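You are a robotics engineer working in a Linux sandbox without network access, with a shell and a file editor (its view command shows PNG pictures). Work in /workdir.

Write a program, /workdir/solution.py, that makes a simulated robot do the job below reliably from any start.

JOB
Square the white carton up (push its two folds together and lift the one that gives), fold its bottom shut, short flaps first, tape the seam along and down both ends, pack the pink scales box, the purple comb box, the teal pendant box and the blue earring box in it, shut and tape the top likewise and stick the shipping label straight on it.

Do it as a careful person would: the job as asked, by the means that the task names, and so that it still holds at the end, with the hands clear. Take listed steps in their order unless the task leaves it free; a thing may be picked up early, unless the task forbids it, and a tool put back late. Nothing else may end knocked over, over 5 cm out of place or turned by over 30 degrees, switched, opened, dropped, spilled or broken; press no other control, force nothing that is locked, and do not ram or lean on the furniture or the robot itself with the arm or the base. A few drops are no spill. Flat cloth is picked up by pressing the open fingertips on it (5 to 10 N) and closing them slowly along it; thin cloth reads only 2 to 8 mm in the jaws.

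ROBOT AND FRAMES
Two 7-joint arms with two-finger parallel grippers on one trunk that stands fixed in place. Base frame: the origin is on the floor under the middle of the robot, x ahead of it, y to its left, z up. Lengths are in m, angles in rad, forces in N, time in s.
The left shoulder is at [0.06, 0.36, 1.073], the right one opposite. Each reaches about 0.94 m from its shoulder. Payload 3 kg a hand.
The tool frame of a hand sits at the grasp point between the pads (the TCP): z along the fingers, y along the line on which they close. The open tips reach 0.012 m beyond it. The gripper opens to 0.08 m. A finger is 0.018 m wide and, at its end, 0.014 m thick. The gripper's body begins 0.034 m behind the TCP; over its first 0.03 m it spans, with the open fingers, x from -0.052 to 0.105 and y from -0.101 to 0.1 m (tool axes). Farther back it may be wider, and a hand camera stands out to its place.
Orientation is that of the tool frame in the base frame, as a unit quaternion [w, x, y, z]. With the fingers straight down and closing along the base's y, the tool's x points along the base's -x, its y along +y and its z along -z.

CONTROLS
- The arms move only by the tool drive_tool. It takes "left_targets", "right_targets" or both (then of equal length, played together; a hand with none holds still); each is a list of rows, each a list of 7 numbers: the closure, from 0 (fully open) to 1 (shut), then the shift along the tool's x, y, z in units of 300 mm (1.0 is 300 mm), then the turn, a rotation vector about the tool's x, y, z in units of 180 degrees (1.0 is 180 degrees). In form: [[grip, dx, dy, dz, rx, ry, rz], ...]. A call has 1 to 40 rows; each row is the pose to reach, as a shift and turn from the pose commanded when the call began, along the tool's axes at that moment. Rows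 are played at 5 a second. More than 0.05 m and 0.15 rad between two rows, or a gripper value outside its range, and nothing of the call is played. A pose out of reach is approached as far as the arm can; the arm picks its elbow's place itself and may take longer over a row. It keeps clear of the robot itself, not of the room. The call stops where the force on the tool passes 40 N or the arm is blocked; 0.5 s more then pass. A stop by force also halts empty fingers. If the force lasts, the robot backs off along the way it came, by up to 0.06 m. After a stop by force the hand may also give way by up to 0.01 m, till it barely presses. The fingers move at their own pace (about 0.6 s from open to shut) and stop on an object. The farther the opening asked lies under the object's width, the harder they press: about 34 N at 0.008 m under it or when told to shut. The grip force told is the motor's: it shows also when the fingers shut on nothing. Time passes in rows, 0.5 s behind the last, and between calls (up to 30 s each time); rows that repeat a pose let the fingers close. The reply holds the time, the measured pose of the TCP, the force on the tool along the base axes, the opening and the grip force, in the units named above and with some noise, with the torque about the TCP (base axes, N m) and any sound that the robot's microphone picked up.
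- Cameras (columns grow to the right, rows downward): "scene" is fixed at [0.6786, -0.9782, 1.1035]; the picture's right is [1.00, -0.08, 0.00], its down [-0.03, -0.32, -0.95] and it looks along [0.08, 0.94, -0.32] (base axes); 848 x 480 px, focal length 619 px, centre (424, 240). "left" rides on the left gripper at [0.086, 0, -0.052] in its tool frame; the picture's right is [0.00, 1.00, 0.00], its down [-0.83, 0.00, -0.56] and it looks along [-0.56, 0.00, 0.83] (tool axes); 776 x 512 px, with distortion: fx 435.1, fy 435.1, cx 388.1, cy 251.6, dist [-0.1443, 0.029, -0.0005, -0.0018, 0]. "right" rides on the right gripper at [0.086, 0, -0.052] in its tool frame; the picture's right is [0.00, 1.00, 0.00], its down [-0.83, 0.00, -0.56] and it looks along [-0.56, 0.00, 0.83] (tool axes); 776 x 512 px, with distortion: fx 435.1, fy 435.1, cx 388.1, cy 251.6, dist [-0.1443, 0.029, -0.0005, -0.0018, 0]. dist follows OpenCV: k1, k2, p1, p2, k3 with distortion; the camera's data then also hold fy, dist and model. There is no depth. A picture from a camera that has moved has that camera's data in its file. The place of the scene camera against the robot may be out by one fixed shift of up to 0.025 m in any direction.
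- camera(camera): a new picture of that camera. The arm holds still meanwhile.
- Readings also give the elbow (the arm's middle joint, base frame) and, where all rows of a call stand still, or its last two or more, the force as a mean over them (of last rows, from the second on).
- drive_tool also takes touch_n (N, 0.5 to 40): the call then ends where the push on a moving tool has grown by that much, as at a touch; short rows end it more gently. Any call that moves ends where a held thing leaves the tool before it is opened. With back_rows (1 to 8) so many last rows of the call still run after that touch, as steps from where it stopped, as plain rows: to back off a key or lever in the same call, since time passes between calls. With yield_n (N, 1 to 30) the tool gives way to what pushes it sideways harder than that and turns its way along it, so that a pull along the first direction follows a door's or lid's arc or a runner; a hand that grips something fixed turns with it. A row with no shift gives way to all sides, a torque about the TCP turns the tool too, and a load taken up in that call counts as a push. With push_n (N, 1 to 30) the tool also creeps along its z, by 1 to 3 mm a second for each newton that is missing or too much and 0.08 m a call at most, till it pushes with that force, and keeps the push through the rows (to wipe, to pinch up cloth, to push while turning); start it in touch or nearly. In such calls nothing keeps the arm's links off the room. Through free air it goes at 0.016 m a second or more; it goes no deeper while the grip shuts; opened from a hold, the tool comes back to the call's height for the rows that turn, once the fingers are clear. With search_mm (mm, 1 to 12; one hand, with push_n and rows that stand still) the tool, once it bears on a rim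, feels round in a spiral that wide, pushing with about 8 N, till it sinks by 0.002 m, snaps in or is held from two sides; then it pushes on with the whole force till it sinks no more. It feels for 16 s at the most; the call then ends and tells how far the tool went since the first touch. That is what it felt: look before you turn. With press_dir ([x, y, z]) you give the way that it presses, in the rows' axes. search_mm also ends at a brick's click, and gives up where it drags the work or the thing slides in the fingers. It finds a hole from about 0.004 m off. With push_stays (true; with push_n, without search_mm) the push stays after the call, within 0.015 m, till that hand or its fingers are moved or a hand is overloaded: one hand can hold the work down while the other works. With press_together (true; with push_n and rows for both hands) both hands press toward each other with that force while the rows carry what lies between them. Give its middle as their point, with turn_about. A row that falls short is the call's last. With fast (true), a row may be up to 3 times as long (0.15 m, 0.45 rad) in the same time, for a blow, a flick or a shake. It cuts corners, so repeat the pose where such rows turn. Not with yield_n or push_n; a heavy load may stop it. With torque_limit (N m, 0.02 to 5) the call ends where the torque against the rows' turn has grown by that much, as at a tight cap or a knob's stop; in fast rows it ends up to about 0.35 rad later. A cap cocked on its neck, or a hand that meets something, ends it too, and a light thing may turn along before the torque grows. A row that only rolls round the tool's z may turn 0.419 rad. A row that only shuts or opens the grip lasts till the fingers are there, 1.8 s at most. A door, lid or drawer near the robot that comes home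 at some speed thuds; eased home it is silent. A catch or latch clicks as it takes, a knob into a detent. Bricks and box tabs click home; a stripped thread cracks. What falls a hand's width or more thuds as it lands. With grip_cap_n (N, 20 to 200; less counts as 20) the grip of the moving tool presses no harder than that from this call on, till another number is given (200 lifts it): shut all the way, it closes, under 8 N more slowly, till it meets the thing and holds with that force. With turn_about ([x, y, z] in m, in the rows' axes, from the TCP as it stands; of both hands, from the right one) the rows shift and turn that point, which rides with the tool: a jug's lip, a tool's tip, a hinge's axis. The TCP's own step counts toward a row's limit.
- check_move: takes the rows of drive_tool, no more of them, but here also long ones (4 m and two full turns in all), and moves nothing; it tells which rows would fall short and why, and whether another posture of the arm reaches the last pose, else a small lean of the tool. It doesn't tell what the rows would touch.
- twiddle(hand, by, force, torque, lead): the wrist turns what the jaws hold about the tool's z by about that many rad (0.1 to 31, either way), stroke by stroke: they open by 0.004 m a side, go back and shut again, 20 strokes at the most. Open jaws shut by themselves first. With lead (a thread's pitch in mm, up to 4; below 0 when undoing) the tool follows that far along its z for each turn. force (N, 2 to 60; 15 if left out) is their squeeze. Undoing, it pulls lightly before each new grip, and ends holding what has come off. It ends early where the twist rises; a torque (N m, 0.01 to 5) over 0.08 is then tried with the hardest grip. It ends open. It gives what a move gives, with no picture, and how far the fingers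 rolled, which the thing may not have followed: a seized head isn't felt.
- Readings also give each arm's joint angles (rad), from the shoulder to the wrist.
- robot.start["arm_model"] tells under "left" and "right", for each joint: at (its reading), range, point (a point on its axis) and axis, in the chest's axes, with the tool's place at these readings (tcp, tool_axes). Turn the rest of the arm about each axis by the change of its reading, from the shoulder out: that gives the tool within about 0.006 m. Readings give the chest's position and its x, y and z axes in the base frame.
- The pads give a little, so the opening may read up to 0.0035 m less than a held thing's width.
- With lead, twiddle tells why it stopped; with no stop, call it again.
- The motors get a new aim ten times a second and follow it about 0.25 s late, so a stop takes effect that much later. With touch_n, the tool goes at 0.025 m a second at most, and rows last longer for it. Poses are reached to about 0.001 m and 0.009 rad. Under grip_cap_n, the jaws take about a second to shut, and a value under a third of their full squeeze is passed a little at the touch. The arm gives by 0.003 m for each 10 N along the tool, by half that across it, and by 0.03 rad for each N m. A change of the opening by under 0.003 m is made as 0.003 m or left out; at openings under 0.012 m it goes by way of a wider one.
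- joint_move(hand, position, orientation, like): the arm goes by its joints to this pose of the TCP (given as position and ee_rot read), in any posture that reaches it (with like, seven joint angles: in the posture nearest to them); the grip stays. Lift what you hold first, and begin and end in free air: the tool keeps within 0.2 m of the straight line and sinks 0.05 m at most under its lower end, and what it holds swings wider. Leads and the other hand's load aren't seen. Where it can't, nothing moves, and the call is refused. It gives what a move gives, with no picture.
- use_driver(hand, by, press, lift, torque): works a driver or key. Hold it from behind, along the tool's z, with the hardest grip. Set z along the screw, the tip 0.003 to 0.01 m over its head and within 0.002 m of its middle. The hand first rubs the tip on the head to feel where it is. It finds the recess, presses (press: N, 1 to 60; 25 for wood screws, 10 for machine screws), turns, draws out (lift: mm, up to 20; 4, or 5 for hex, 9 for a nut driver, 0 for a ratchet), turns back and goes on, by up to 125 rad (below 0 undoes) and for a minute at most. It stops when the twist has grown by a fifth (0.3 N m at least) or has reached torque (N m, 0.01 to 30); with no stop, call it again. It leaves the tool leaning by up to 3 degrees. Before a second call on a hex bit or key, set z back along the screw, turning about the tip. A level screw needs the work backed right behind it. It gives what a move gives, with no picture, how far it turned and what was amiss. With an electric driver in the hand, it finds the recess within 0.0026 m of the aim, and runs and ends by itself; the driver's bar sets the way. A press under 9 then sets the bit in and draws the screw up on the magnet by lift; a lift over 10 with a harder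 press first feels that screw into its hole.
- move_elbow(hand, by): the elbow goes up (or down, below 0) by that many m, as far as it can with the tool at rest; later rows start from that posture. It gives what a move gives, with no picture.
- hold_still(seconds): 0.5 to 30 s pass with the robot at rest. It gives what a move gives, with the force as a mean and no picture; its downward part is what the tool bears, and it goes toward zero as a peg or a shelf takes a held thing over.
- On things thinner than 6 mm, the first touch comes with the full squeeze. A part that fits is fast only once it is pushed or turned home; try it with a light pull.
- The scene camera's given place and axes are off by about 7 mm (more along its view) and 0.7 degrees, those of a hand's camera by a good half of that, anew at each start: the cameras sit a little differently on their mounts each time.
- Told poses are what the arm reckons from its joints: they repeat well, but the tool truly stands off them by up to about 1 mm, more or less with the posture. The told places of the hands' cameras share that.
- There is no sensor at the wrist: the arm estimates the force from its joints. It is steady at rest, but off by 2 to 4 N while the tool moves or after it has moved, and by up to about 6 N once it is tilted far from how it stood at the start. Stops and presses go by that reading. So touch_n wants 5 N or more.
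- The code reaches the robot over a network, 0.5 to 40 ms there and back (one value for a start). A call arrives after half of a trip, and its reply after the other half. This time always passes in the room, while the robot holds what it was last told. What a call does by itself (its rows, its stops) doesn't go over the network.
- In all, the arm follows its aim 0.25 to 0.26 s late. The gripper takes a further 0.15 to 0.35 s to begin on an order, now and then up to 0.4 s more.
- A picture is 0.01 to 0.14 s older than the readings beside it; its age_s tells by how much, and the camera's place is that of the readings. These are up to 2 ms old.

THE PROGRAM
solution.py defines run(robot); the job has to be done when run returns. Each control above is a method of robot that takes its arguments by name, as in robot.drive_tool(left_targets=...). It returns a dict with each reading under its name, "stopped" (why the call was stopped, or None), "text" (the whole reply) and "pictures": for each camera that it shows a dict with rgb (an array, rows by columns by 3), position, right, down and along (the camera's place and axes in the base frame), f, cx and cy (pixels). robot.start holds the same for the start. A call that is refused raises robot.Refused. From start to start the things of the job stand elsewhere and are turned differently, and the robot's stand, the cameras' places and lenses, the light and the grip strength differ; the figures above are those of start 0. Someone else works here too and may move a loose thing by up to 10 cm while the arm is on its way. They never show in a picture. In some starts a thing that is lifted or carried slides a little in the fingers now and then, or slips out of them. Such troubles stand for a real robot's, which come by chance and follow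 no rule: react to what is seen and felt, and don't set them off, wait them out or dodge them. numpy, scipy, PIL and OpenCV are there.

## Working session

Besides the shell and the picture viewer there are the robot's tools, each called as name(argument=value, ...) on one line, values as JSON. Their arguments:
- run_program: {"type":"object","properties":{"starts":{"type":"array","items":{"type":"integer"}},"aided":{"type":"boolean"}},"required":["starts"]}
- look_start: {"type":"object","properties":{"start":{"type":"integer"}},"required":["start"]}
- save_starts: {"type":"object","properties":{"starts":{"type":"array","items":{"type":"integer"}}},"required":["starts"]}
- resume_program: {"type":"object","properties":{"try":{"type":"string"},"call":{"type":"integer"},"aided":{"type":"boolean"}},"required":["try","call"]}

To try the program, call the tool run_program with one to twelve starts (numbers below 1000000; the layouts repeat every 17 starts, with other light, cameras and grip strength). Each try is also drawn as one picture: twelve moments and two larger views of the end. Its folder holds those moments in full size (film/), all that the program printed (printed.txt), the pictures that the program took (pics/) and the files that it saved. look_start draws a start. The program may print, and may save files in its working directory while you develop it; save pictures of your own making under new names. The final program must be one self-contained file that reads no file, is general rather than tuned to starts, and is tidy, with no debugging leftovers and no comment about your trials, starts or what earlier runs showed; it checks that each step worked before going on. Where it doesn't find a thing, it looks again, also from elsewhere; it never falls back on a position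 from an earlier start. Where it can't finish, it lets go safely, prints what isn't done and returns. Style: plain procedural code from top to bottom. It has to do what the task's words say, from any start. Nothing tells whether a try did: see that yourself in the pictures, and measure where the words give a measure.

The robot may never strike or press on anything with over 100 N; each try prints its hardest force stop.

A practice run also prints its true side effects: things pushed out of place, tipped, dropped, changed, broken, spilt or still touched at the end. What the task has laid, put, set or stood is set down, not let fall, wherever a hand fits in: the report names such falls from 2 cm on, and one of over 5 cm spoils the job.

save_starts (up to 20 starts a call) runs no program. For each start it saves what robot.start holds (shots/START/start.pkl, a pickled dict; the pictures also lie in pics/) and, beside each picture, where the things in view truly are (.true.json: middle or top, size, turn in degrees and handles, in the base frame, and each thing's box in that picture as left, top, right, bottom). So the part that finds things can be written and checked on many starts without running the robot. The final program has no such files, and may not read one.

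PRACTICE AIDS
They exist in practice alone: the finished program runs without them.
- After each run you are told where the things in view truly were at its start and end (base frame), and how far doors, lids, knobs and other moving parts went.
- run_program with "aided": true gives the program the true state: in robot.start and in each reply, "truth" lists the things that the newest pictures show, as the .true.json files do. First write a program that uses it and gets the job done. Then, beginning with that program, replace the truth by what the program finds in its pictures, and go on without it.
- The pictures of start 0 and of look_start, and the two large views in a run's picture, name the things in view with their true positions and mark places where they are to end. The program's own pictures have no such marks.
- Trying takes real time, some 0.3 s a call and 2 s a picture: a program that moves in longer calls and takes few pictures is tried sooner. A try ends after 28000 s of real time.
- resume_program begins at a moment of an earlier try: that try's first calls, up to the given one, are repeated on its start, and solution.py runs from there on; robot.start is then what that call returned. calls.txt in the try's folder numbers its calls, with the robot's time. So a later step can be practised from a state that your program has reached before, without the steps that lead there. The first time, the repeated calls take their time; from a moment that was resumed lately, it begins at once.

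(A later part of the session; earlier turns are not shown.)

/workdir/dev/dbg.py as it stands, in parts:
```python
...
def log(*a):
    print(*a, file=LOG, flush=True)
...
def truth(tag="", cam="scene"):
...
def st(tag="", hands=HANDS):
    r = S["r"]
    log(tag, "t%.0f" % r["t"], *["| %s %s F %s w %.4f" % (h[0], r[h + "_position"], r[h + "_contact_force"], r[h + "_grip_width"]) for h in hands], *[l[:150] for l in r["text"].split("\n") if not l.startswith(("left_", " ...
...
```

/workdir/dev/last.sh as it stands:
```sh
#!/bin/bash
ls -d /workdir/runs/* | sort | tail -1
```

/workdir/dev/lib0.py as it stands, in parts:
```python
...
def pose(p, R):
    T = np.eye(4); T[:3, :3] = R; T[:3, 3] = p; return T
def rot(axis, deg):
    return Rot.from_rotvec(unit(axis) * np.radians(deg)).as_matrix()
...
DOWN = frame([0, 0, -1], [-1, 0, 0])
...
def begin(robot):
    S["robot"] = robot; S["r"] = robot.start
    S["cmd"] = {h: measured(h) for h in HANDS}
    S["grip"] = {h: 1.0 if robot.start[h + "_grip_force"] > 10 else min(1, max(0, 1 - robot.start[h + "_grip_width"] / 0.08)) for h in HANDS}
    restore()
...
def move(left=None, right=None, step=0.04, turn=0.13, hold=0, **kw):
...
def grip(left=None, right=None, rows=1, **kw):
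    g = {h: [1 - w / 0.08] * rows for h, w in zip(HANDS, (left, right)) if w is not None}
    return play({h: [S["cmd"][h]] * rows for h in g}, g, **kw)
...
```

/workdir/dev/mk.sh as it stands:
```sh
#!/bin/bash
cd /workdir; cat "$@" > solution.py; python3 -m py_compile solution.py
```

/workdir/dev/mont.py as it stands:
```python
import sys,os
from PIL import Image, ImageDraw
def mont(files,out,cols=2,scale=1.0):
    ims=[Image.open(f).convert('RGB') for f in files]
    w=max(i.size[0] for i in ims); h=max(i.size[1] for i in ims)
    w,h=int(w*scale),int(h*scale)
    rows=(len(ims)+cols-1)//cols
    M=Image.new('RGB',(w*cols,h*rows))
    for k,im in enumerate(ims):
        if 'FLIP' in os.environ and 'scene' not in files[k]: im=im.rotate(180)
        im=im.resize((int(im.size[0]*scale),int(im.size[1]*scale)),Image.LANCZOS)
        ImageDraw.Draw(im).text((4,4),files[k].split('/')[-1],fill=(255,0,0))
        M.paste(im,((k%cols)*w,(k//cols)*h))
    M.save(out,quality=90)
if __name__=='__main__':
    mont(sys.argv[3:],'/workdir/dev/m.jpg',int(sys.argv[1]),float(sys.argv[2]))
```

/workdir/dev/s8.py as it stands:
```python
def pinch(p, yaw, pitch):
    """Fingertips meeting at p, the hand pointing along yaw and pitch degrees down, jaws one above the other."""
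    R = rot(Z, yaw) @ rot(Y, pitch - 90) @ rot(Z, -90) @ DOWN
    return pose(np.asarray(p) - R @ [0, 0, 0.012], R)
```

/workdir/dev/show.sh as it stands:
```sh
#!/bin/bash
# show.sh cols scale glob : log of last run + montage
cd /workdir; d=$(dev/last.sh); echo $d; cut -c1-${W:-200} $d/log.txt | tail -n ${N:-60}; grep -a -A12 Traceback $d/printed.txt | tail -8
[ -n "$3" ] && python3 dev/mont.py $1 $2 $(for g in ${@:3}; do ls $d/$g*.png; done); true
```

run_program(starts=[9], aided=true)

```text
start 9: the program ran to its end; ended at 31 s after 23 calls; force stops 0; side effects: parcel label is still touched; picture: runs/041_start9/film.png
truly, at the start (base frame, m): white carton middle [0.725, -0.065, 0.742], turned -90.0 degrees; pink scales box middle [0.586, 0.123, 0.756], turned 176.0 degrees; white carton inside top [0.68, -0.065, 0.828], turned -90.0 degrees; purple comb box middle [0.718, 0.169, 0.752], turned 80.0 degrees; teal pendant box middle [0.59, 0.364, 0.754], turned -85.0 degrees; blue earring box middle [0.723, 0.354, 0.755], turned 147.0 degrees; shipping label middle [0.83, 0.17, 0.815], turned -90.0 degrees; white carton back bottom flap middle [0.631, -0.235, 0.752], turned to 0.0 degrees (shut 90.0, open 0.0); white carton right bottom flap middle [0.635, -0.27, 0.745], turned to -0.0 degrees (shut 90.0, open 0.0); white carton front bottom flap middle [0.631, -0.065, 0.742], turned to 0.0 degrees (shut 90.0, open 0.0); white carton left bottom flap middle [0.635, -0.03, 0.749], turned to 0.0 degrees (shut 90.0, open 0.0); white carton back wall middle [0.725, -0.235, 0.752], turned to 178.0 degrees (shut 90.0, open 0.0); white carton right wall middle [0.725, -0.271, 0.745], turned to 2.0 degrees (shut 90.0, open 0.0);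 white carton left wall middle [0.725, -0.03, 0.749], turned to 2.0 degrees (shut 90.0, open 0.0); white carton back top flap middle [0.819, -0.235, 0.752], turned to 0.0 degrees (shut 90.0, open 0.0); white carton right top flap middle [0.815, -0.27, 0.745], turned to -0.0 degrees (shut 90.0, open 0.0)
truly, at the end (base frame, m): white carton middle [0.725, -0.065, 0.742], turned -90.0 degrees; pink scales box middle [0.586, 0.123, 0.756], turned 176.0 degrees; white carton inside top [0.68, -0.065, 0.828], turned -90.0 degrees; purple comb box middle [0.718, 0.169, 0.752], turned 80.0 degrees; teal pendant box middle [0.59, 0.364, 0.754], turned -85.0 degrees; blue earring box middle [0.723, 0.354, 0.755], turned 147.0 degrees; shipping label middle [0.682, -0.099, 0.882], turned -90.0 degrees; white carton front bottom flap middle [0.631, -0.065, 0.742], turned to 0.0 degrees (shut 90.0, open 0.0); white carton left bottom flap middle [0.635, -0.03, 0.749], turned to 0.0 degrees (shut 90.0, open 0.0); white carton left wall middle [0.725, -0.03, 0.749], turned to 2.0 degrees (shut 90.0, open 0.0); white carton back bottom flap middle [0.631, -0.235, 0.752], turned to 0.0 degrees (shut 90.0, open 0.0); white carton back wall middle [0.725, -0.235, 0.752], turned to 178.0 degrees (shut 90.0, open 0.0); white carton right bottom flap middle [0.635, -0.27, 0.745], turned to -0.0 degrees (shut 90.0, open 0.0); white carton left top flap middle [0.815, -0.03, 0.749], turned to 0.0 degrees (shut 90.0, open 0.0); white carton front top flap middle [0.819, -0.065, 0.742], turned to 0.0 degrees (shut 90.0, open 0.0); white carton right wall middle [0.725, -0.271, 0.745], turned to 2.0 degrees (shut 90.0, open 0.0)
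truly, parts that move: white carton back bottom flap turns from 90 (shut) to 0 (open) degrees: 0 at the start, 0 to 0 on the way, 0 at the end; white carton right bottom flap turns from 90 (shut) to 0 (open) degrees: -0 at the start, -0 to -0 on the way, -0 at the end; white carton front bottom flap turns from 90 (shut) to 0 (open) degrees: 0 at the start, 0 to 0 on the way, 0 at the end; white carton left bottom flap turns from 90 (shut) to 0 (open) degrees: 0 at the start, 0 to 0 on the way, 0 at the end; white carton back wall turns from 90 (shut) to 0 (open) degrees: 178 at the start, 178 to 178 on the way, 178 at the end; white carton right wall turns from 90 (shut) to 0 (open) degrees: 2 at the start, 2 to 2 on the way, 2 at the end; white carton left wall turns from 90 (shut) to 0 (open) degrees: 2 at the start, 2 to 2 on the way, 2 at the end; white carton back top flap turns from 90 (shut) to 0 (open) degrees: 0 at the start, 0 to 0 on the way, 0 at the end
```

```bash
cd /workdir; N=190 W=190 dev/show.sh 4 0.55 'v0' | grep -v '#'
```

```text
/workdir/runs/041_start9
pre t8 | l [0.752, 0.1709, 0.8596] F [-0.4, 2.2, -0.4] w 0.0400
at t12 | l [0.7819, 0.1703, 0.8237] F [-2.1, 0.9, -0.2] w 0.0400
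grip t13 | l [0.7869, 0.1698, 0.8396] F [0.2, 2.0, 21.9] w 0.0006
{'name': 'shipping label', 'centre': [0.823, 0.17, 0.844], 'size': [0.076, 0.114, 0.0], 'yaw': -90.0, 'tilt': 50, 'foot_top_z': [0.815, 0.872]}
peel t14 | l [0.7856, 0.1695, 0.8408] F [6.5, 0.8, 8.4] w 0.0003
{'name': 'shipping label', 'centre': [0.805, 0.17, 0.852], 'size': [0.076, 0.114, 0.0], 'yaw': -90.0, 'tilt': 78, 'foot_top_z': [0.815, 0.889]}
peel t16 | l [0.7768, 0.1702, 0.8539] F [-0.4, 2.5, -0.1] w 0.0003
{'name': 'shipping label', 'centre': [0.825, 0.17, 0.835], 'size': [0.076, 0.114, 0.0], 'yaw': -90.0, 'tilt': 16, 'foot_top_z': [0.815, 0.855]}
peel t19 | l [0.772, 0.1706, 0.884] F [-0.7, 0.9, -0.8] w 0.0003
{'name': 'shipping label', 'centre': [0.815, 0.171, 0.85], 'size': [0.076, 0.114, 0.0], 'yaw': -90.0, 'tilt': 38, 'foot_top_z': [0.815, 0.885]}
peel t22 | l [0.7625, 0.1706, 0.9239] F [-1.0, 1.9, -1.1] w 0.0003
{'name': 'shipping label', 'centre': [0.793, 0.171, 0.878], 'size': [0.076, 0.114, 0.0], 'yaw': -90.0, 'tilt': 59, 'foot_top_z': [0.83, 0.925]}
peel t26 | l [0.7618, 0.1705, 0.9843] F [-0.9, 0.9, -1.0] w 0.0003
{'name': 'shipping label', 'centre': [0.792, 0.171, 0.938], 'size': [0.076, 0.114, 0.0], 'yaw': -90.0, 'tilt': 59, 'foot_top_z': [0.89, 0.986]}
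over t30 | l [0.6518, -0.099, 0.9286] F [-0.7, 1.4, 0.1] w 0.0003
{'name': 'shipping label', 'centre': [0.682, -0.099, 0.882], 'size': [0.076, 0.114, 0.0], 'yaw': -90.0, 'tilt': 59, 'foot_top_z': [0.835, 0.93]}
```

View /workdir/dev/m.jpg

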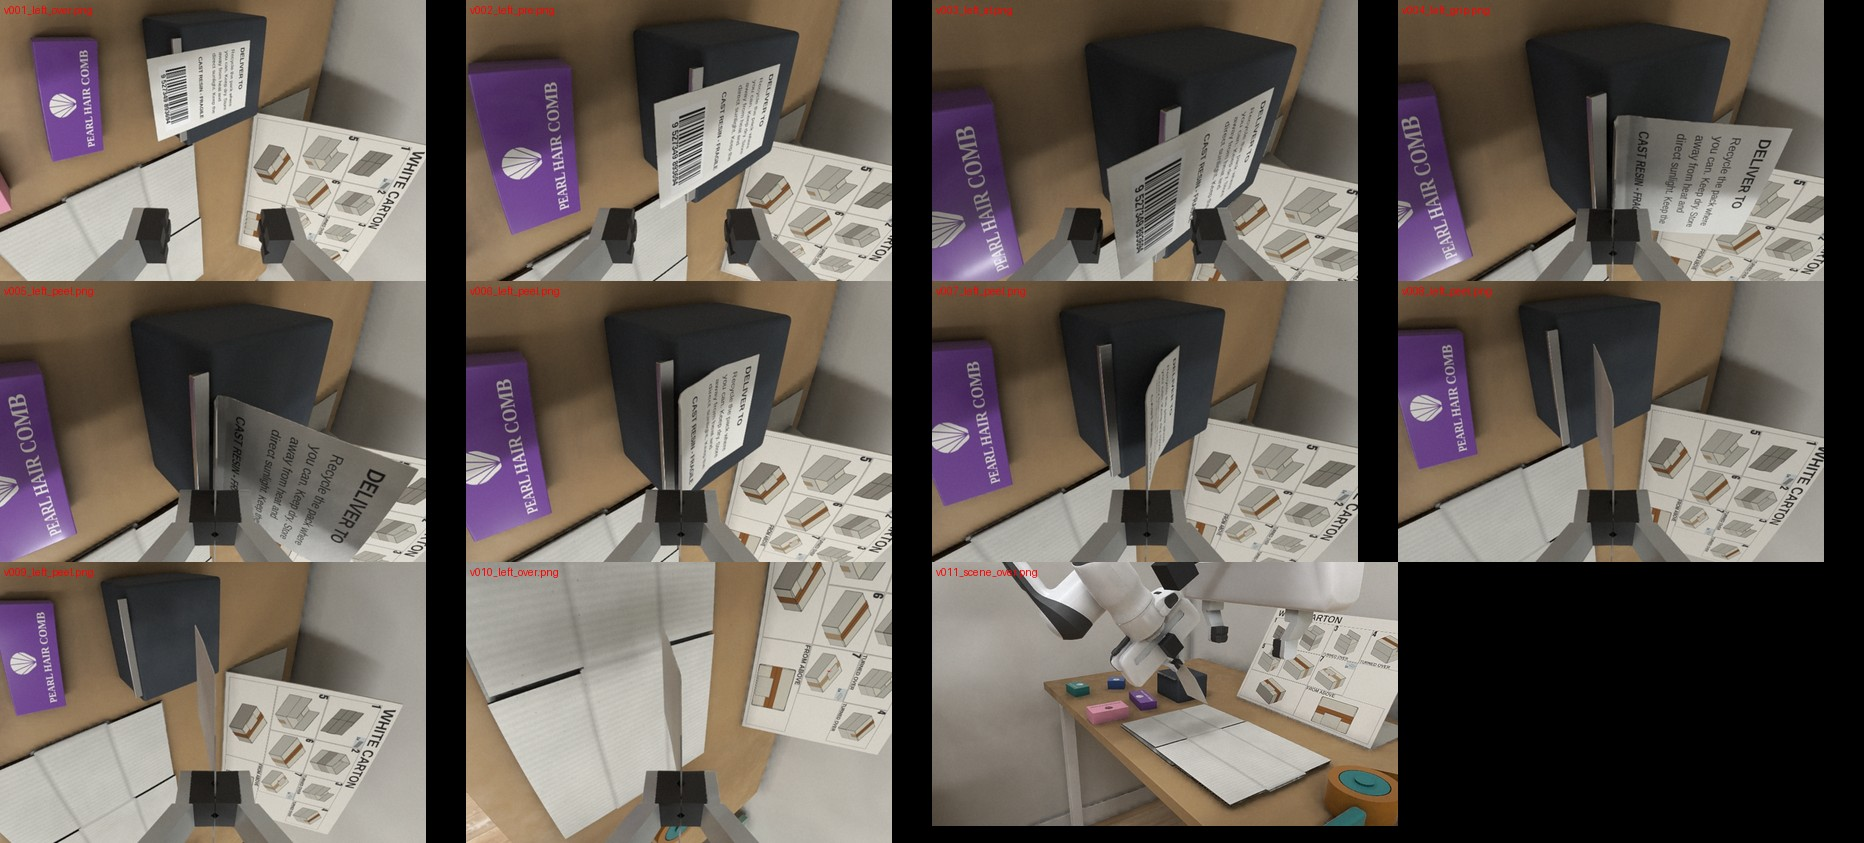

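```bash
cd /workdir
cat > dev/p.py <<'EOF'
def run(robot):
    begin(robot)
    tip = np.array([0.773 + 0.013, 0.17, 0.815]); P = 45
    move(right=pose([0.5, -0.45, 1.05], DOWN))
    grip(left=0.04)
    move(left=pinch(tip + [-0.05, 0, 0.12], 0, P))
    move(left=pinch(tip + [-0.03, 0, 0.03], 0, P), hold=2); st("pre", ["left"])
    move(left=pinch(tip + [0.003, 0, 0], 0, P), step=0.004, hold=2, touch_n=8); st("at", ["left"]); truth("at", "left")
    move(left=pinch(tip + [0.005, 0, 0.008], 0, P), step=0.004, hold=2); grip(left=0.016);  T = truth("half", "left"); log(T.get("shipping label"))
    grip(left=0); st("grip", ["left"]); T = truth("grip", "left"); log(T.get("shipping label"))
    move(left=[pinch(tip + d, 0, P) for d in ([0.008, 0, 0.03], [0.02, 0, 0.06], [0.02, 0, 0.11])], step=0.008, hold=2); st("peel", ["left"]); T = truth("peel", "left"); log(T.get("shipping label"))
    z0 = 0.7535; x0 = 0.68; y0 = -0.2
    move(left=pinch([x0 + 0.03, y0, z0 + 0.11], 0, 55), step=0.02, hold=3); st("over", ["left"]); T = truth("over", "left"); log(T.get("shipping label"))
    for dx, dz in ((0.045, 0.085), (0.04, 0.075), (0.03, 0.06), (0.017, 0.045), (0.008, 0.03), (0.004, 0.02)):
        move(left=pinch([x0 + dx, y0, z0 + dz], 0, 60), step=0.005, hold=2); st("lay", ["left"]); T = truth("lay", "left"); log(T.get("shipping label"))
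    grip(left=0.012); T = truth("open", "left"); log(T.get("shipping label"))
    for dx, dz in ((-0.01, 0.02), (-0.025, 0.02), (-0.05, 0.04), (-0.05, 0.1)):
        move(left=pinch([x0 + dx, y0, z0 + dz], 0, 60), step=0.005, hold=2); st("out", ["left"]); T = truth("out", "left"); log(T.get("shipping label"))
EOF
dev/mk.sh dev/lib0.py dev/dbg.py dev/s[1-8].py dev/p.py
```

```text
(no output)
```

run_program(starts=[9], aided=true)

```text
start 9: the program ran to its end; ended at 46 s after 37 calls; force stops 0; side effects: parcel label is still touched; parcel label does not stay where it was left; picture: runs/042_start9/film.png
truly, at the start (base frame, m): white carton middle [0.725, -0.065, 0.742], turned -90.0 degrees; pink scales box middle [0.586, 0.123, 0.756], turned 176.0 degrees; white carton inside top [0.68, -0.065, 0.828], turned -90.0 degrees; purple comb box middle [0.718, 0.169, 0.752], turned 80.0 degrees; teal pendant box middle [0.59, 0.364, 0.754], turned -85.0 degrees; blue earring box middle [0.723, 0.354, 0.755], turned 147.0 degrees; shipping label middle [0.83, 0.17, 0.815], turned -90.0 degrees; white carton back bottom flap middle [0.631, -0.235, 0.752], turned to 0.0 degrees (shut 90.0, open 0.0); white carton right bottom flap middle [0.635, -0.27, 0.745], turned to -0.0 degrees (shut 90.0, open 0.0); white carton front bottom flap middle [0.631, -0.065, 0.742], turned to 0.0 degrees (shut 90.0, open 0.0); white carton left bottom flap middle [0.635, -0.03, 0.749], turned to 0.0 degrees (shut 90.0, open 0.0); white carton back wall middle [0.725, -0.235, 0.752], turned to 178.0 degrees (shut 90.0, open 0.0); white carton right wall middle [0.725, -0.271, 0.745], turned to 2.0 degrees (shut 90.0, open 0.0); white carton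 left wall middle [0.725, -0.03, 0.749], turned to 2.0 degrees (shut 90.0, open 0.0); white carton back top flap middle [0.819, -0.235, 0.752], turned to 0.0 degrees (shut 90.0, open 0.0); white carton right top flap middle [0.815, -0.27, 0.745], turned to -0.0 degrees (shut 90.0, open 0.0)
truly, at the end (base frame, m): white carton middle [0.679, -0.078, 0.742], turned -105.0 degrees; pink scales box middle [0.586, 0.123, 0.756], turned 176.0 degrees; teal pendant box middle [0.59, 0.364, 0.754], turned -85.0 degrees; blue earring box middle [0.723, 0.354, 0.755], turned 147.0 degrees; shipping label middle [0.64, -0.209, 0.813], turned -95.0 degrees; white carton back wall middle [0.634, -0.241, 0.752], turned to 178.0 degrees (shut 90.0, open 0.0); white carton back bottom flap middle [0.543, -0.216, 0.752], turned to 0.0 degrees (shut 90.0, open 0.0); white carton right wall middle [0.624, -0.275, 0.745], turned to 2.0 degrees (shut 90.0, open 0.0); white carton right bottom flap middle [0.538, -0.251, 0.745], turned to -0.0 degrees (shut 90.0, open 0.0); white carton back top flap middle [0.724, -0.266, 0.752], turned to 0.0 degrees (shut 90.0, open 0.0); white carton right top flap middle [0.711, -0.299, 0.745], turned to -0.0 degrees (shut 90.0, open 0.0); white carton front bottom flap middle [0.589, -0.053, 0.742], turned to 0.0 degrees (shut 90.0, open 0.0); white carton left wall middle [0.689, -0.044, 0.749], turned to 2.0 degrees (shut 90.0, open 0.0); white carton front top flap middle [0.77, -0.103, 0.742], turned to 0.0 degrees (shut 90.0, open 0.0); white carton left bottom flap middle [0.602, -0.02, 0.749], turned to 0.0 degrees (shut 90.0, open 0.0); white carton left top flap middle [0.775, -0.068, 0.749], turned to 0.0 degrees (shut 90.0, open 0.0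)
truly, parts that move: white carton back bottom flap turns from 90 (shut) to 0 (open) degrees: 0 at the start, 0 to 0 on the way, 0 at the end; white carton right bottom flap turns from 90 (shut) to 0 (open) degrees: -0 at the start, -0 to -0 on the way, -0 at the end; white carton front bottom flap turns from 90 (shut) to 0 (open) degrees: 0 at the start, 0 to 0 on the way, 0 at the end; white carton left bottom flap turns from 90 (shut) to 0 (open) degrees: 0 at the start, 0 to 0 on the way, 0 at the end; white carton back wall turns from 90 (shut) to 0 (open) degrees: 178 at the start, 178 to 178 on the way, 178 at the end; white carton right wall turns from 90 (shut) to 0 (open) degrees: 2 at the start, 2 to 2 on the way, 2 at the end; white carton left wall turns from 90 (shut) to 0 (open) degrees: 2 at the start, 2 to 2 on the way, 2 at the end; white carton back top flap turns from 90 (shut) to 0 (open) degrees: 0 at the start, 0 to 0 on the way, 0 at the end
```

```bash
cd /workdir; N=190 W=190 dev/show.sh 4 0.55 'v0' | grep -v '#' | sed "s/'name': 'shipping label', //;s/'size[^y]*//"
```

```text
/workdir/runs/042_start9
pre t8 | l [0.7475, 0.1704, 0.8534] F [-1.0, 2.6, -0.2] w 0.0400
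at t12 | l [0.7799, 0.1705, 0.8237] F [-2.2, 1.7, -0.7] w 0.0400
{'centre': [0.831, 0.17, 0.822], yaw': -90.0, 'tilt': 5, 'foot_top_z': [0.815, 0.829]}
grip t15 | l [0.7869, 0.1713, 0.8375] F [4.9, 3.3, 7.1] w 0.0003
{'centre': [0.835, 0.17, 0.828], yaw': -90.0, 'tilt': 0, 'foot_top_z': [0.815, 0.841]}
peel t19 | l [0.7974, 0.1706, 0.934] F [0.5, 2.5, -1.6] w 0.0003
{'centre': [0.828, 0.169, 0.893], yaw': -90.0, 'tilt': 55, 'foot_top_z': [0.848, 0.938]}
over t24 | l [0.7023, -0.1991, 0.8727] F [0.1, 1.7, -0.2] w 0.0003
{'centre': [0.727, -0.201, 0.827], yaw': -90.0, 'tilt': 63, 'foot_top_z': [0.777, 0.877]}
lay t27 | l [0.7185, -0.1989, 0.8486] F [-1.2, 2.3, -0.2] w 0.0004
{'centre': [0.743, -0.201, 0.804], yaw': -90.0, 'tilt': 62, 'foot_top_z': [0.753, 0.854]}
lay t28 | l [0.7137, -0.2, 0.8386] F [-0.1, 1.0, 0.9] w 0.0004
{'centre': [0.745, -0.201, 0.799], yaw': -90.0, 'tilt': 53, 'foot_top_z': [0.753, 0.844]}
lay t30 | l [0.7039, -0.1989, 0.8238] F [-0.3, 1.1, 0.1] w 0.0004
{'centre': [0.741, -0.201, 0.791], yaw': -90.0, 'tilt': 42, 'foot_top_z': [0.753, 0.829]}
lay t32 | l [0.6908, -0.1999, 0.8092] F [-0.6, 1.7, -0.7] w 0.0004
{'centre': [0.732, -0.201, 0.784], yaw': -90.0, 'tilt': 31, 'foot_top_z': [0.753, 0.814]}
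lay t34 | l [0.6819, -0.1995, 0.7937] F [-0.1, 1.9, 1.0] w 0.0004
{'centre': [0.725, -0.201, 0.776], yaw': -90.0, 'tilt': 16, 'foot_top_z': [0.753, 0.799]}
lay t35 | l [0.6775, -0.1992, 0.7833] F [-0.2, -0.1, 0.5] w 0.0004
{'centre': [0.722, -0.201, 0.771], yaw': -90.0, 'tilt': 0, 'foot_top_z': [0.753, 0.789]}
{'centre': [0.719, -0.201, 0.769], yaw': -90.0, 'tilt': 1, 'foot_top_z': [0.753, 0.786]}
out t38 | l [0.6642, -0.1997, 0.7838] F [0.1, 1.4, -0.7] w 0.0125
{'centre': [0.709, -0.202, 0.77], yaw': -91.0, 'tilt': 18, 'foot_top_z': [0.753, 0.786]}
out t40 | l [0.6489, -0.1993, 0.7839] F [0.0, 1.2, -0.1] w 0.0125
{'centre': [0.695, -0.205, 0.77], yaw': -94.0, 'tilt': 19, 'foot_top_z': [0.753, 0.786]}
out t42 | l [0.6237, -0.2, 0.8035] F [0.7, 1.4, -0.8] w 0.0125
{'centre': [0.663, -0.211, 0.78], yaw': -101.0, 'tilt': 37, 'foot_top_z': [0.753, 0.806]}
out t46 | l [0.6235, -0.1994, 0.8634] F [-1.4, 1.1, -0.3] w 0.0125
{'centre': [0.64, -0.209, 0.813], yaw': -95.0, 'tilt': 66, 'foot_top_z': [0.758, 0.869]}
```

View /workdir/dev/m.jpg

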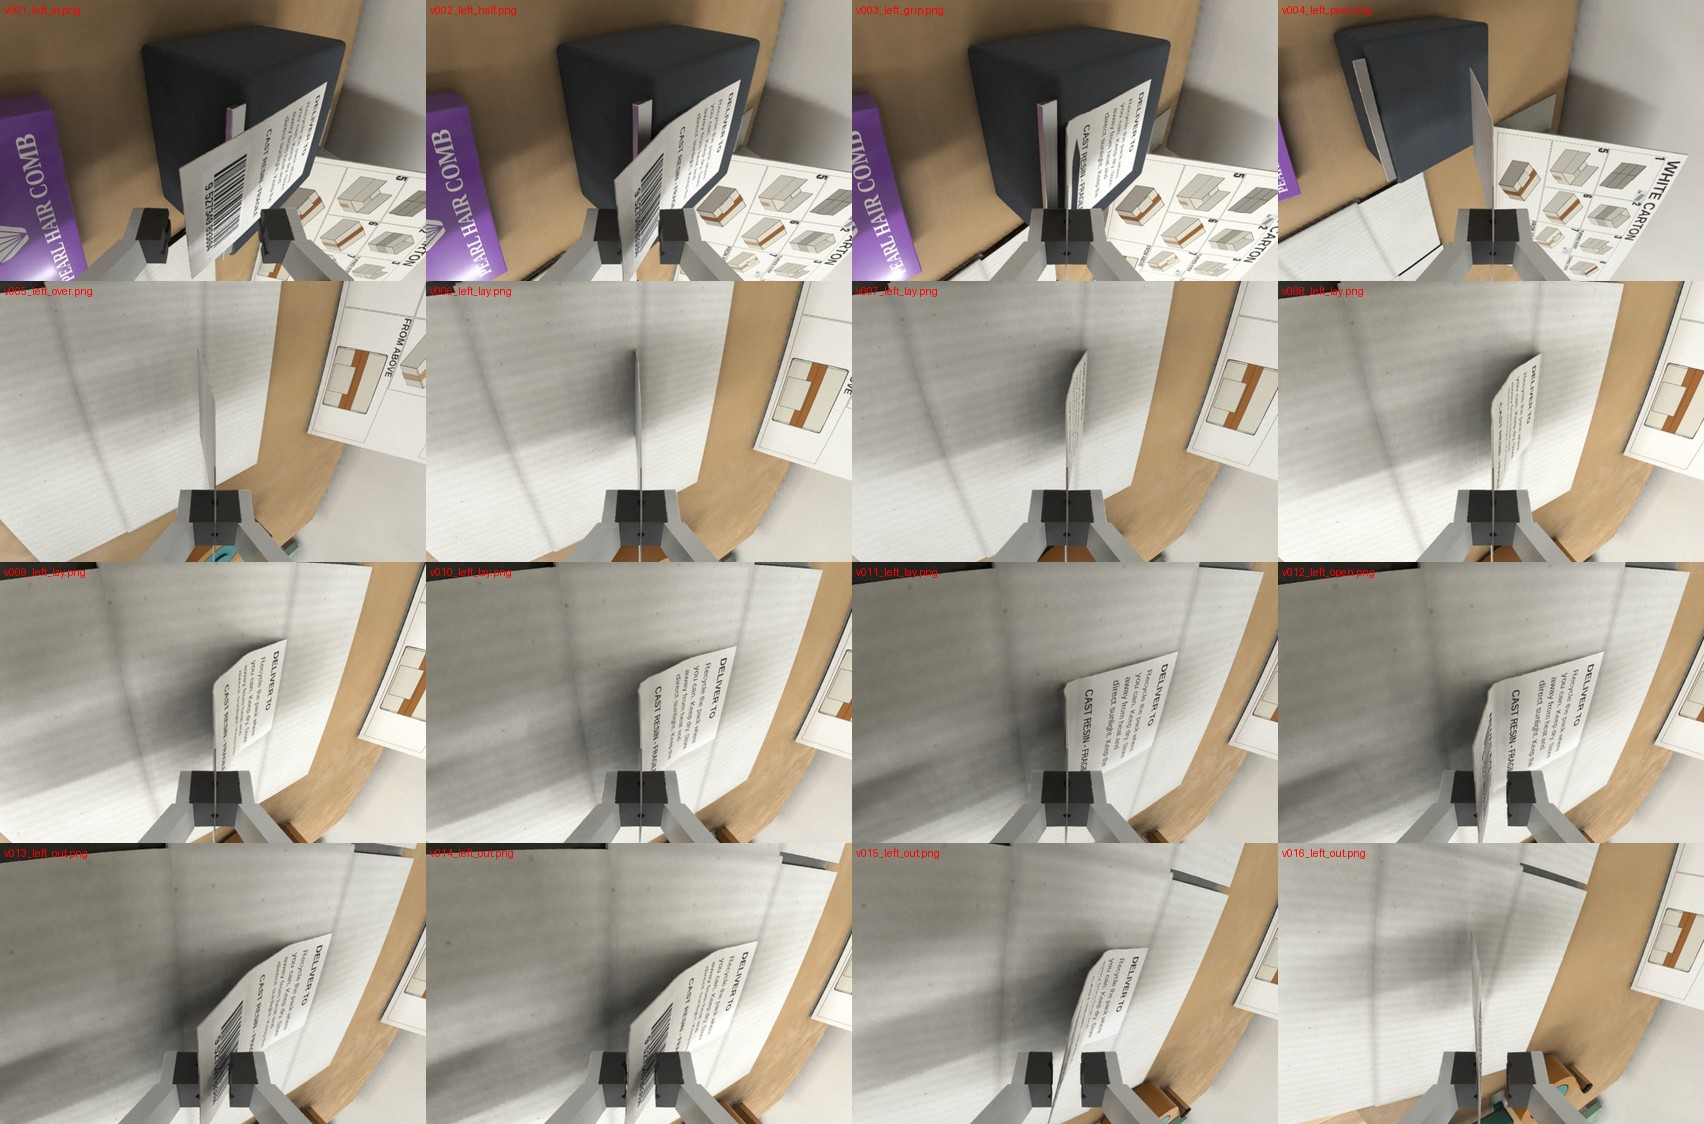

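```bash
cd /workdir
cat >> dev/s8.py <<'EOF'
def thumb(p, b):
    """Right fingertips' lower edge at p, leaning b degrees to the right, camera above."""
    R = rot(X, b) @ rot(Z, -90) @ DOWN
    return pose(np.asarray(p) - R @ [-0.009, 0, 0.012], R)
EOF
cat > dev/p.py <<'EOF'
def run(robot):
    begin(robot)
    e = np.array([0.773, 0.17, 0.815]); P = 45
    move(right=pose([0.6, -0.45, 1.05], rot(Z, -90) @ DOWN))
    grip(left=0.04, right=0.05)
    move(left=pinch(e + [-0.04, 0, 0.12], 0, P))
    move(left=pinch(e + [-0.015, 0, 0.03], 0, P), hold=2); st("pre", ["left"])
    move(left=pinch(e + [0.016, 0, 0], 0, P), step=0.004, hold=2, touch_n=8); st("at", ["left"])
    grip(left=0.02); move(left=pinch(e + [0.021, 0, 0.017], 0, P), step=0.004, hold=2); T = truth("half", "left"); log(T.get("shipping label"))
    grip(left=0); st("grip", ["left"]); T = truth("grip", "left"); log(T.get("shipping label"))
    move(left=[pinch(e + d, 0, P) for d in ([0.025, 0, 0.035], [0.033, 0, 0.06], [0.033, 0, 0.11])], step=0.008, hold=2); st("peel", ["left"]); T = truth("peel", "left"); log(T.get("shipping label"))
    o = np.array([0.725, -0.19, 0.7535])
    move(left=pinch(o + [0.012, 0, 0.11], 0, 55), step=0.02, hold=3); st("over", ["left"]); T = truth("over", "left"); log(T.get("shipping label"))
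    move(left=[pinch(o + [dx, 0, dz], 0, 55) for dx, dz in ((0.012, 0.087), (0.005, 0.075), (-0.006, 0.06), (-0.018, 0.045), (-0.027, 0.03), (-0.031, 0.02))], step=0.005, hold=2); st("lay", ["left"]); T = truth("lay", "left"); log(T.get("shipping label"))
    move(right=thumb(o + [0.07, -0.15, 0.1], 55)); move(right=thumb(o + [0.07, -0.005, 0.02], 55), step=0.02, hold=2); st("thumb"); truth("thumb", "left"); truth("thumb", "right")
    move(right=thumb(o + [0.07, -0.005, -0.005], 55), step=0.003, hold=2); st("thumb")
    grip(left=0.012); T = truth("open", "left"); log(T.get("shipping label"))
    for dx, dz in ((-0.04, 0.018), (-0.046, 0.018), (-0.052, 0.018), (-0.058, 0.018), (-0.07, 0.02), (-0.09, 0.06)):
        move(left=pinch(o + [dx, 0, dz], 0, 55), step=0.003, hold=2); st("out"); T = truth("out", "left"); log(T.get("shipping label"))
    move(right=thumb(o + [0.07, -0.005, 0.05], 55), step=0.01, hold=2); T = truth("off", "right"); log(T.get("shipping label"))
EOF
dev/mk.sh dev/lib0.py dev/dbg.py dev/s[1-8].py dev/p.py
```

```text
(no output)
```

run_program(starts=[9], aided=true)

```text
start 9: the program ran to its end; ended at 54 s after 37 calls; force stops 0; side effects: none; picture: runs/043_start9/film.png
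truly, at the start (base frame, m): white carton middle [0.725, -0.065, 0.742], turned -90.0 degrees; pink scales box middle [0.586, 0.123, 0.756], turned 176.0 degrees; white carton inside top [0.68, -0.065, 0.828], turned -90.0 degrees; purple comb box middle [0.718, 0.169, 0.752], turned 80.0 degrees; teal pendant box middle [0.59, 0.364, 0.754], turned -85.0 degrees; blue earring box middle [0.723, 0.354, 0.755], turned 147.0 degrees; shipping label middle [0.83, 0.17, 0.815], turned -90.0 degrees; white carton back bottom flap middle [0.631, -0.235, 0.752], turned to 0.0 degrees (shut 90.0, open 0.0); white carton right bottom flap middle [0.635, -0.27, 0.745], turned to -0.0 degrees (shut 90.0, open 0.0); white carton front bottom flap middle [0.631, -0.065, 0.742], turned to 0.0 degrees (shut 90.0, open 0.0); white carton left bottom flap middle [0.635, -0.03, 0.749], turned to 0.0 degrees (shut 90.0, open 0.0); white carton back wall middle [0.725, -0.235, 0.752], turned to 178.0 degrees (shut 90.0, open 0.0); white carton right wall middle [0.725, -0.271, 0.745], turned to 2.0 degrees (shut 90.0, open 0.0); white carton left wall middle [0.725, -0.03, 0.749], turned to 2.0 degrees (shut 90.0, open 0.0); white carton back top flap middle [0.819, -0.235, 0.752], turned to 0.0 degrees (shut 90.0, open 0.0); white carton right top flap middle [0.815, -0.27, 0.745], turned to -0.0 degrees (shut 90.0, open 0.0)
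truly, at the end (base frame, m): white carton middle [0.723, -0.063, 0.742], turned -91.0 degrees; pink scales box middle [0.586, 0.123, 0.756], turned 176.0 degrees; white carton inside top [0.678, -0.062, 0.828], turned -91.0 degrees; purple comb box middle [0.718, 0.169, 0.752], turned 80.0 degrees; blue earring box middle [0.723, 0.354, 0.755], turned 147.0 degrees; shipping label middle [0.725, -0.189, 0.754], turned -92.0 degrees; white carton back top flap middle [0.813, -0.235, 0.751], turned to 0.1 degrees (shut 90.0, open 0.0); white carton back bottom flap middle [0.625, -0.231, 0.752], turned to 0.0 degrees (shut 90.0, open 0.0); white carton right top flap middle [0.808, -0.27, 0.745], turned to 0.2 degrees (shut 90.0, open 0.0); white carton back wall middle [0.719, -0.233, 0.752], turned to 178.0 degrees (shut 90.0, open 0.0); white carton right bottom flap middle [0.628, -0.266, 0.745], turned to -0.0 degrees (shut 90.0, open 0.0); white carton right wall middle [0.718, -0.268, 0.745], turned to 2.0 degrees (shut 90.0, open 0.0); white carton front bottom flap middle [0.629, -0.061, 0.742], turned to -0.0 degrees (shut 90.0, open 0.0); white carton front top flap middle [0.817, -0.065, 0.742], turned to 0.1 degrees (shut 90.0, open 0.0); white carton left bottom flap middle [0.634, -0.026, 0.749], turned to 0.0 degrees (shut 90.0, open 0.0); white carton left top flap middle [0.814, -0.03, 0.749], turned to 0.0 degrees (shut 90.0, open 0.0)
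truly, parts that move: white carton back bottom flap turns from 90 (shut) to 0 (open) degrees: 0 at the start, 0 to 0 on the way, 0 at the end; white carton right bottom flap turns from 90 (shut) to 0 (open) degrees: -0 at the start, -0 to -0 on the way, -0 at the end; white carton front bottom flap turns from 90 (shut) to 0 (open) degrees: 0 at the start, 0 to 0 on the way, -0 at the end; white carton left bottom flap turns from 90 (shut) to 0 (open) degrees: 0 at the start, 0 to 0 on the way, 0 at the end; white carton back wall turns from 90 (shut) to 0 (open) degrees: 178 at the start, 178 to 178 on the way, 178 at the end; white carton right wall turns from 90 (shut) to 0 (open) degrees: 2 at the start, 2 to 2 on the way, 2 at the end; white carton left wall turns from 90 (shut) to 0 (open) degrees: 2 at the start, 2 to 2 on the way, 2 at the end; white carton back top flap turns from 90 (shut) to 0 (open) degrees: 0 at the start, 0 to 0.3 on the way, 0.1 at the end
```

```bash
cd /workdir; N=190 W=190 dev/show.sh 4 0.5 'v0' | grep -v '#' | sed "s/'name': 'shipping label', //;s/'size[^y]*//"
```

```text
/workdir/runs/043_start9
pre t9 | l [0.7489, 0.1703, 0.8531] F [-1.0, 1.1, -0.3] w 0.0400
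at t12 | l [0.7799, 0.1708, 0.8235] F [-2.3, 2.3, 0.0] w 0.0400
{'centre': [0.832, 0.17, 0.825], yaw': -90.0, 'tilt': 0, 'foot_top_z': [0.815, 0.834]}
grip t17 | l [0.7854, 0.1709, 0.8406] F [0.1, 2.1, -0.6] w 0.0003
{'centre': [0.835, 0.17, 0.829], yaw': -90.0, 'tilt': 0, 'foot_top_z': [0.815, 0.842]}
peel t20 | l [0.7967, 0.1703, 0.9332] F [-0.5, 2.2, 0.2] w 0.0003
{'centre': [0.829, 0.169, 0.89], yaw': -90.0, 'tilt': 56, 'foot_top_z': [0.844, 0.935]}
over t26 | l [0.7296, -0.1891, 0.8731] F [0.5, 1.0, -0.4] w 0.0003
{'centre': [0.756, -0.19, 0.825], yaw': -90.0, 'tilt': 63, 'foot_top_z': [0.775, 0.875]}
lay t31 | l [0.6868, -0.1896, 0.7833] F [0.2, 2.5, -0.1] w 0.0003
{'centre': [0.734, -0.191, 0.769], yaw': -90.0, 'tilt': 1, 'foot_top_z': [0.753, 0.785]}
thumb t36 | l [0.6868, -0.1892, 0.7834] F [-0.8, 0.9, -0.6] w 0.0003 | r [0.7954, -0.1993, 0.7878] F [-0.2, -0.7, 0.8] w 0.0500
thumb t39 | l [0.6867, -0.1893, 0.7835] F [0.0, 0.1, -0.5] w 0.0003 | r [0.7962, -0.1994, 0.7681] F [-0.7, -0.6, 10.3] w 0.0500
{'centre': [0.731, -0.191, 0.768], yaw': -91.0, 'tilt': 2, 'foot_top_z': [0.752, 0.783]}
out t42 | l [0.6774, -0.1897, 0.7813] F [0.3, 1.3, -0.5] w 0.0123 | r [0.7962, -0.1997, 0.7677] F [-0.2, -1.0, 9.0] w 0.0500
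{'centre': [0.728, -0.191, 0.764], yaw': -91.0, 'tilt': 2, 'foot_top_z': [0.752, 0.777]}
out t43 | l [0.672, -0.1899, 0.7812] F [1.3, 1.8, -0.2] w 0.0123 | r [0.7962, -0.1998, 0.7676] F [-0.6, -0.9, 9.0] w 0.0500
{'centre': [0.727, -0.191, 0.762], yaw': -91.0, 'tilt': 2, 'foot_top_z': [0.752, 0.773]}
out t45 | l [0.6663, -0.1897, 0.7815] F [0.4, 0.5, -0.8] w 0.0123 | r [0.7962, -0.1996, 0.7677] F [-0.5, -0.9, 9.1] w 0.0500
{'centre': [0.725, -0.19, 0.753], yaw': -91.0, 'tilt': 2, 'foot_top_z': [0.752, 0.755]}
out t46 | l [0.6599, -0.1893, 0.7809] F [0.3, 2.0, -0.4] w 0.0123 | r [0.7962, -0.1997, 0.7677] F [-0.5, -0.9, 8.9] w 0.0500
{'centre': [0.725, -0.19, 0.753], yaw': -91.0, 'tilt': 2, 'foot_top_z': [0.752, 0.755]}
out t48 | l [0.648, -0.1896, 0.783] F [-1.2, 1.8, -0.5] w 0.0123 | r [0.7962, -0.1997, 0.7676] F [-0.5, -1.0, 9.0] w 0.0500
{'centre': [0.725, -0.19, 0.753], yaw': -91.0, 'tilt': 2, 'foot_top_z': [0.752, 0.755]}
out t52 | l [0.628, -0.1891, 0.8231] F [-0.2, 1.6, -0.9] w 0.0123 | r [0.7962, -0.1997, 0.7676] F [-0.5, -0.9, 8.9] w 0.0500
{'centre': [0.725, -0.19, 0.753], yaw': -91.0, 'tilt': 2, 'foot_top_z': [0.752, 0.755]}
{'centre': [0.725, -0.189, 0.754], yaw': -92.0, 'tilt': 0, 'foot_top_z': [0.753, 0.754]}
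```

View /workdir/dev/m.jpg

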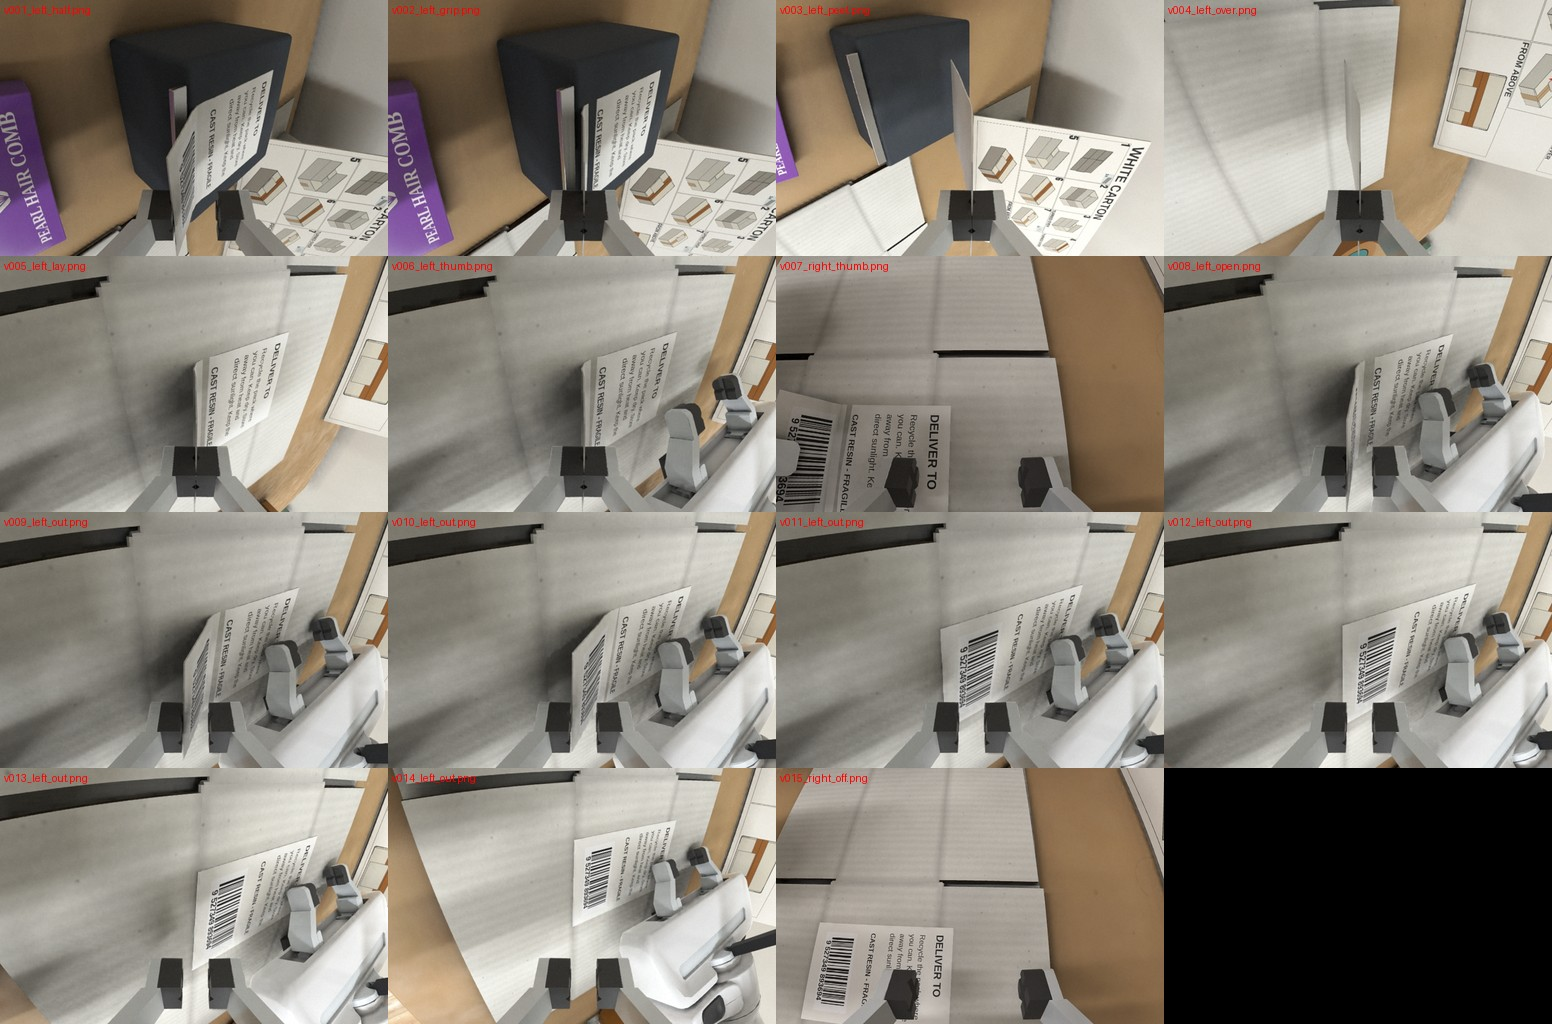

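```bash
cd /workdir
cp runs/043_start9/solution.py dev/exp_label.py
python3 - <<'EOF'
import cv2,numpy as np,glob
for cam in ('left','right'):
    ims=[cv2.resize(cv2.imread(glob.glob('/workdir/shots/%d/pics/*%s.png'%(s,cam))[0]),None,fx=0.42,fy=0.42,interpolation=cv2.INTER_AREA) for s in range(17)]
    ims+=[ims[0]*0]
    cv2.imwrite('dev/m_%s0.jpg'%cam,np.vstack([np.hstack(ims[i:i+6]) for i in range(0,18,6)]))
EOF
```

```text
(no output)
```

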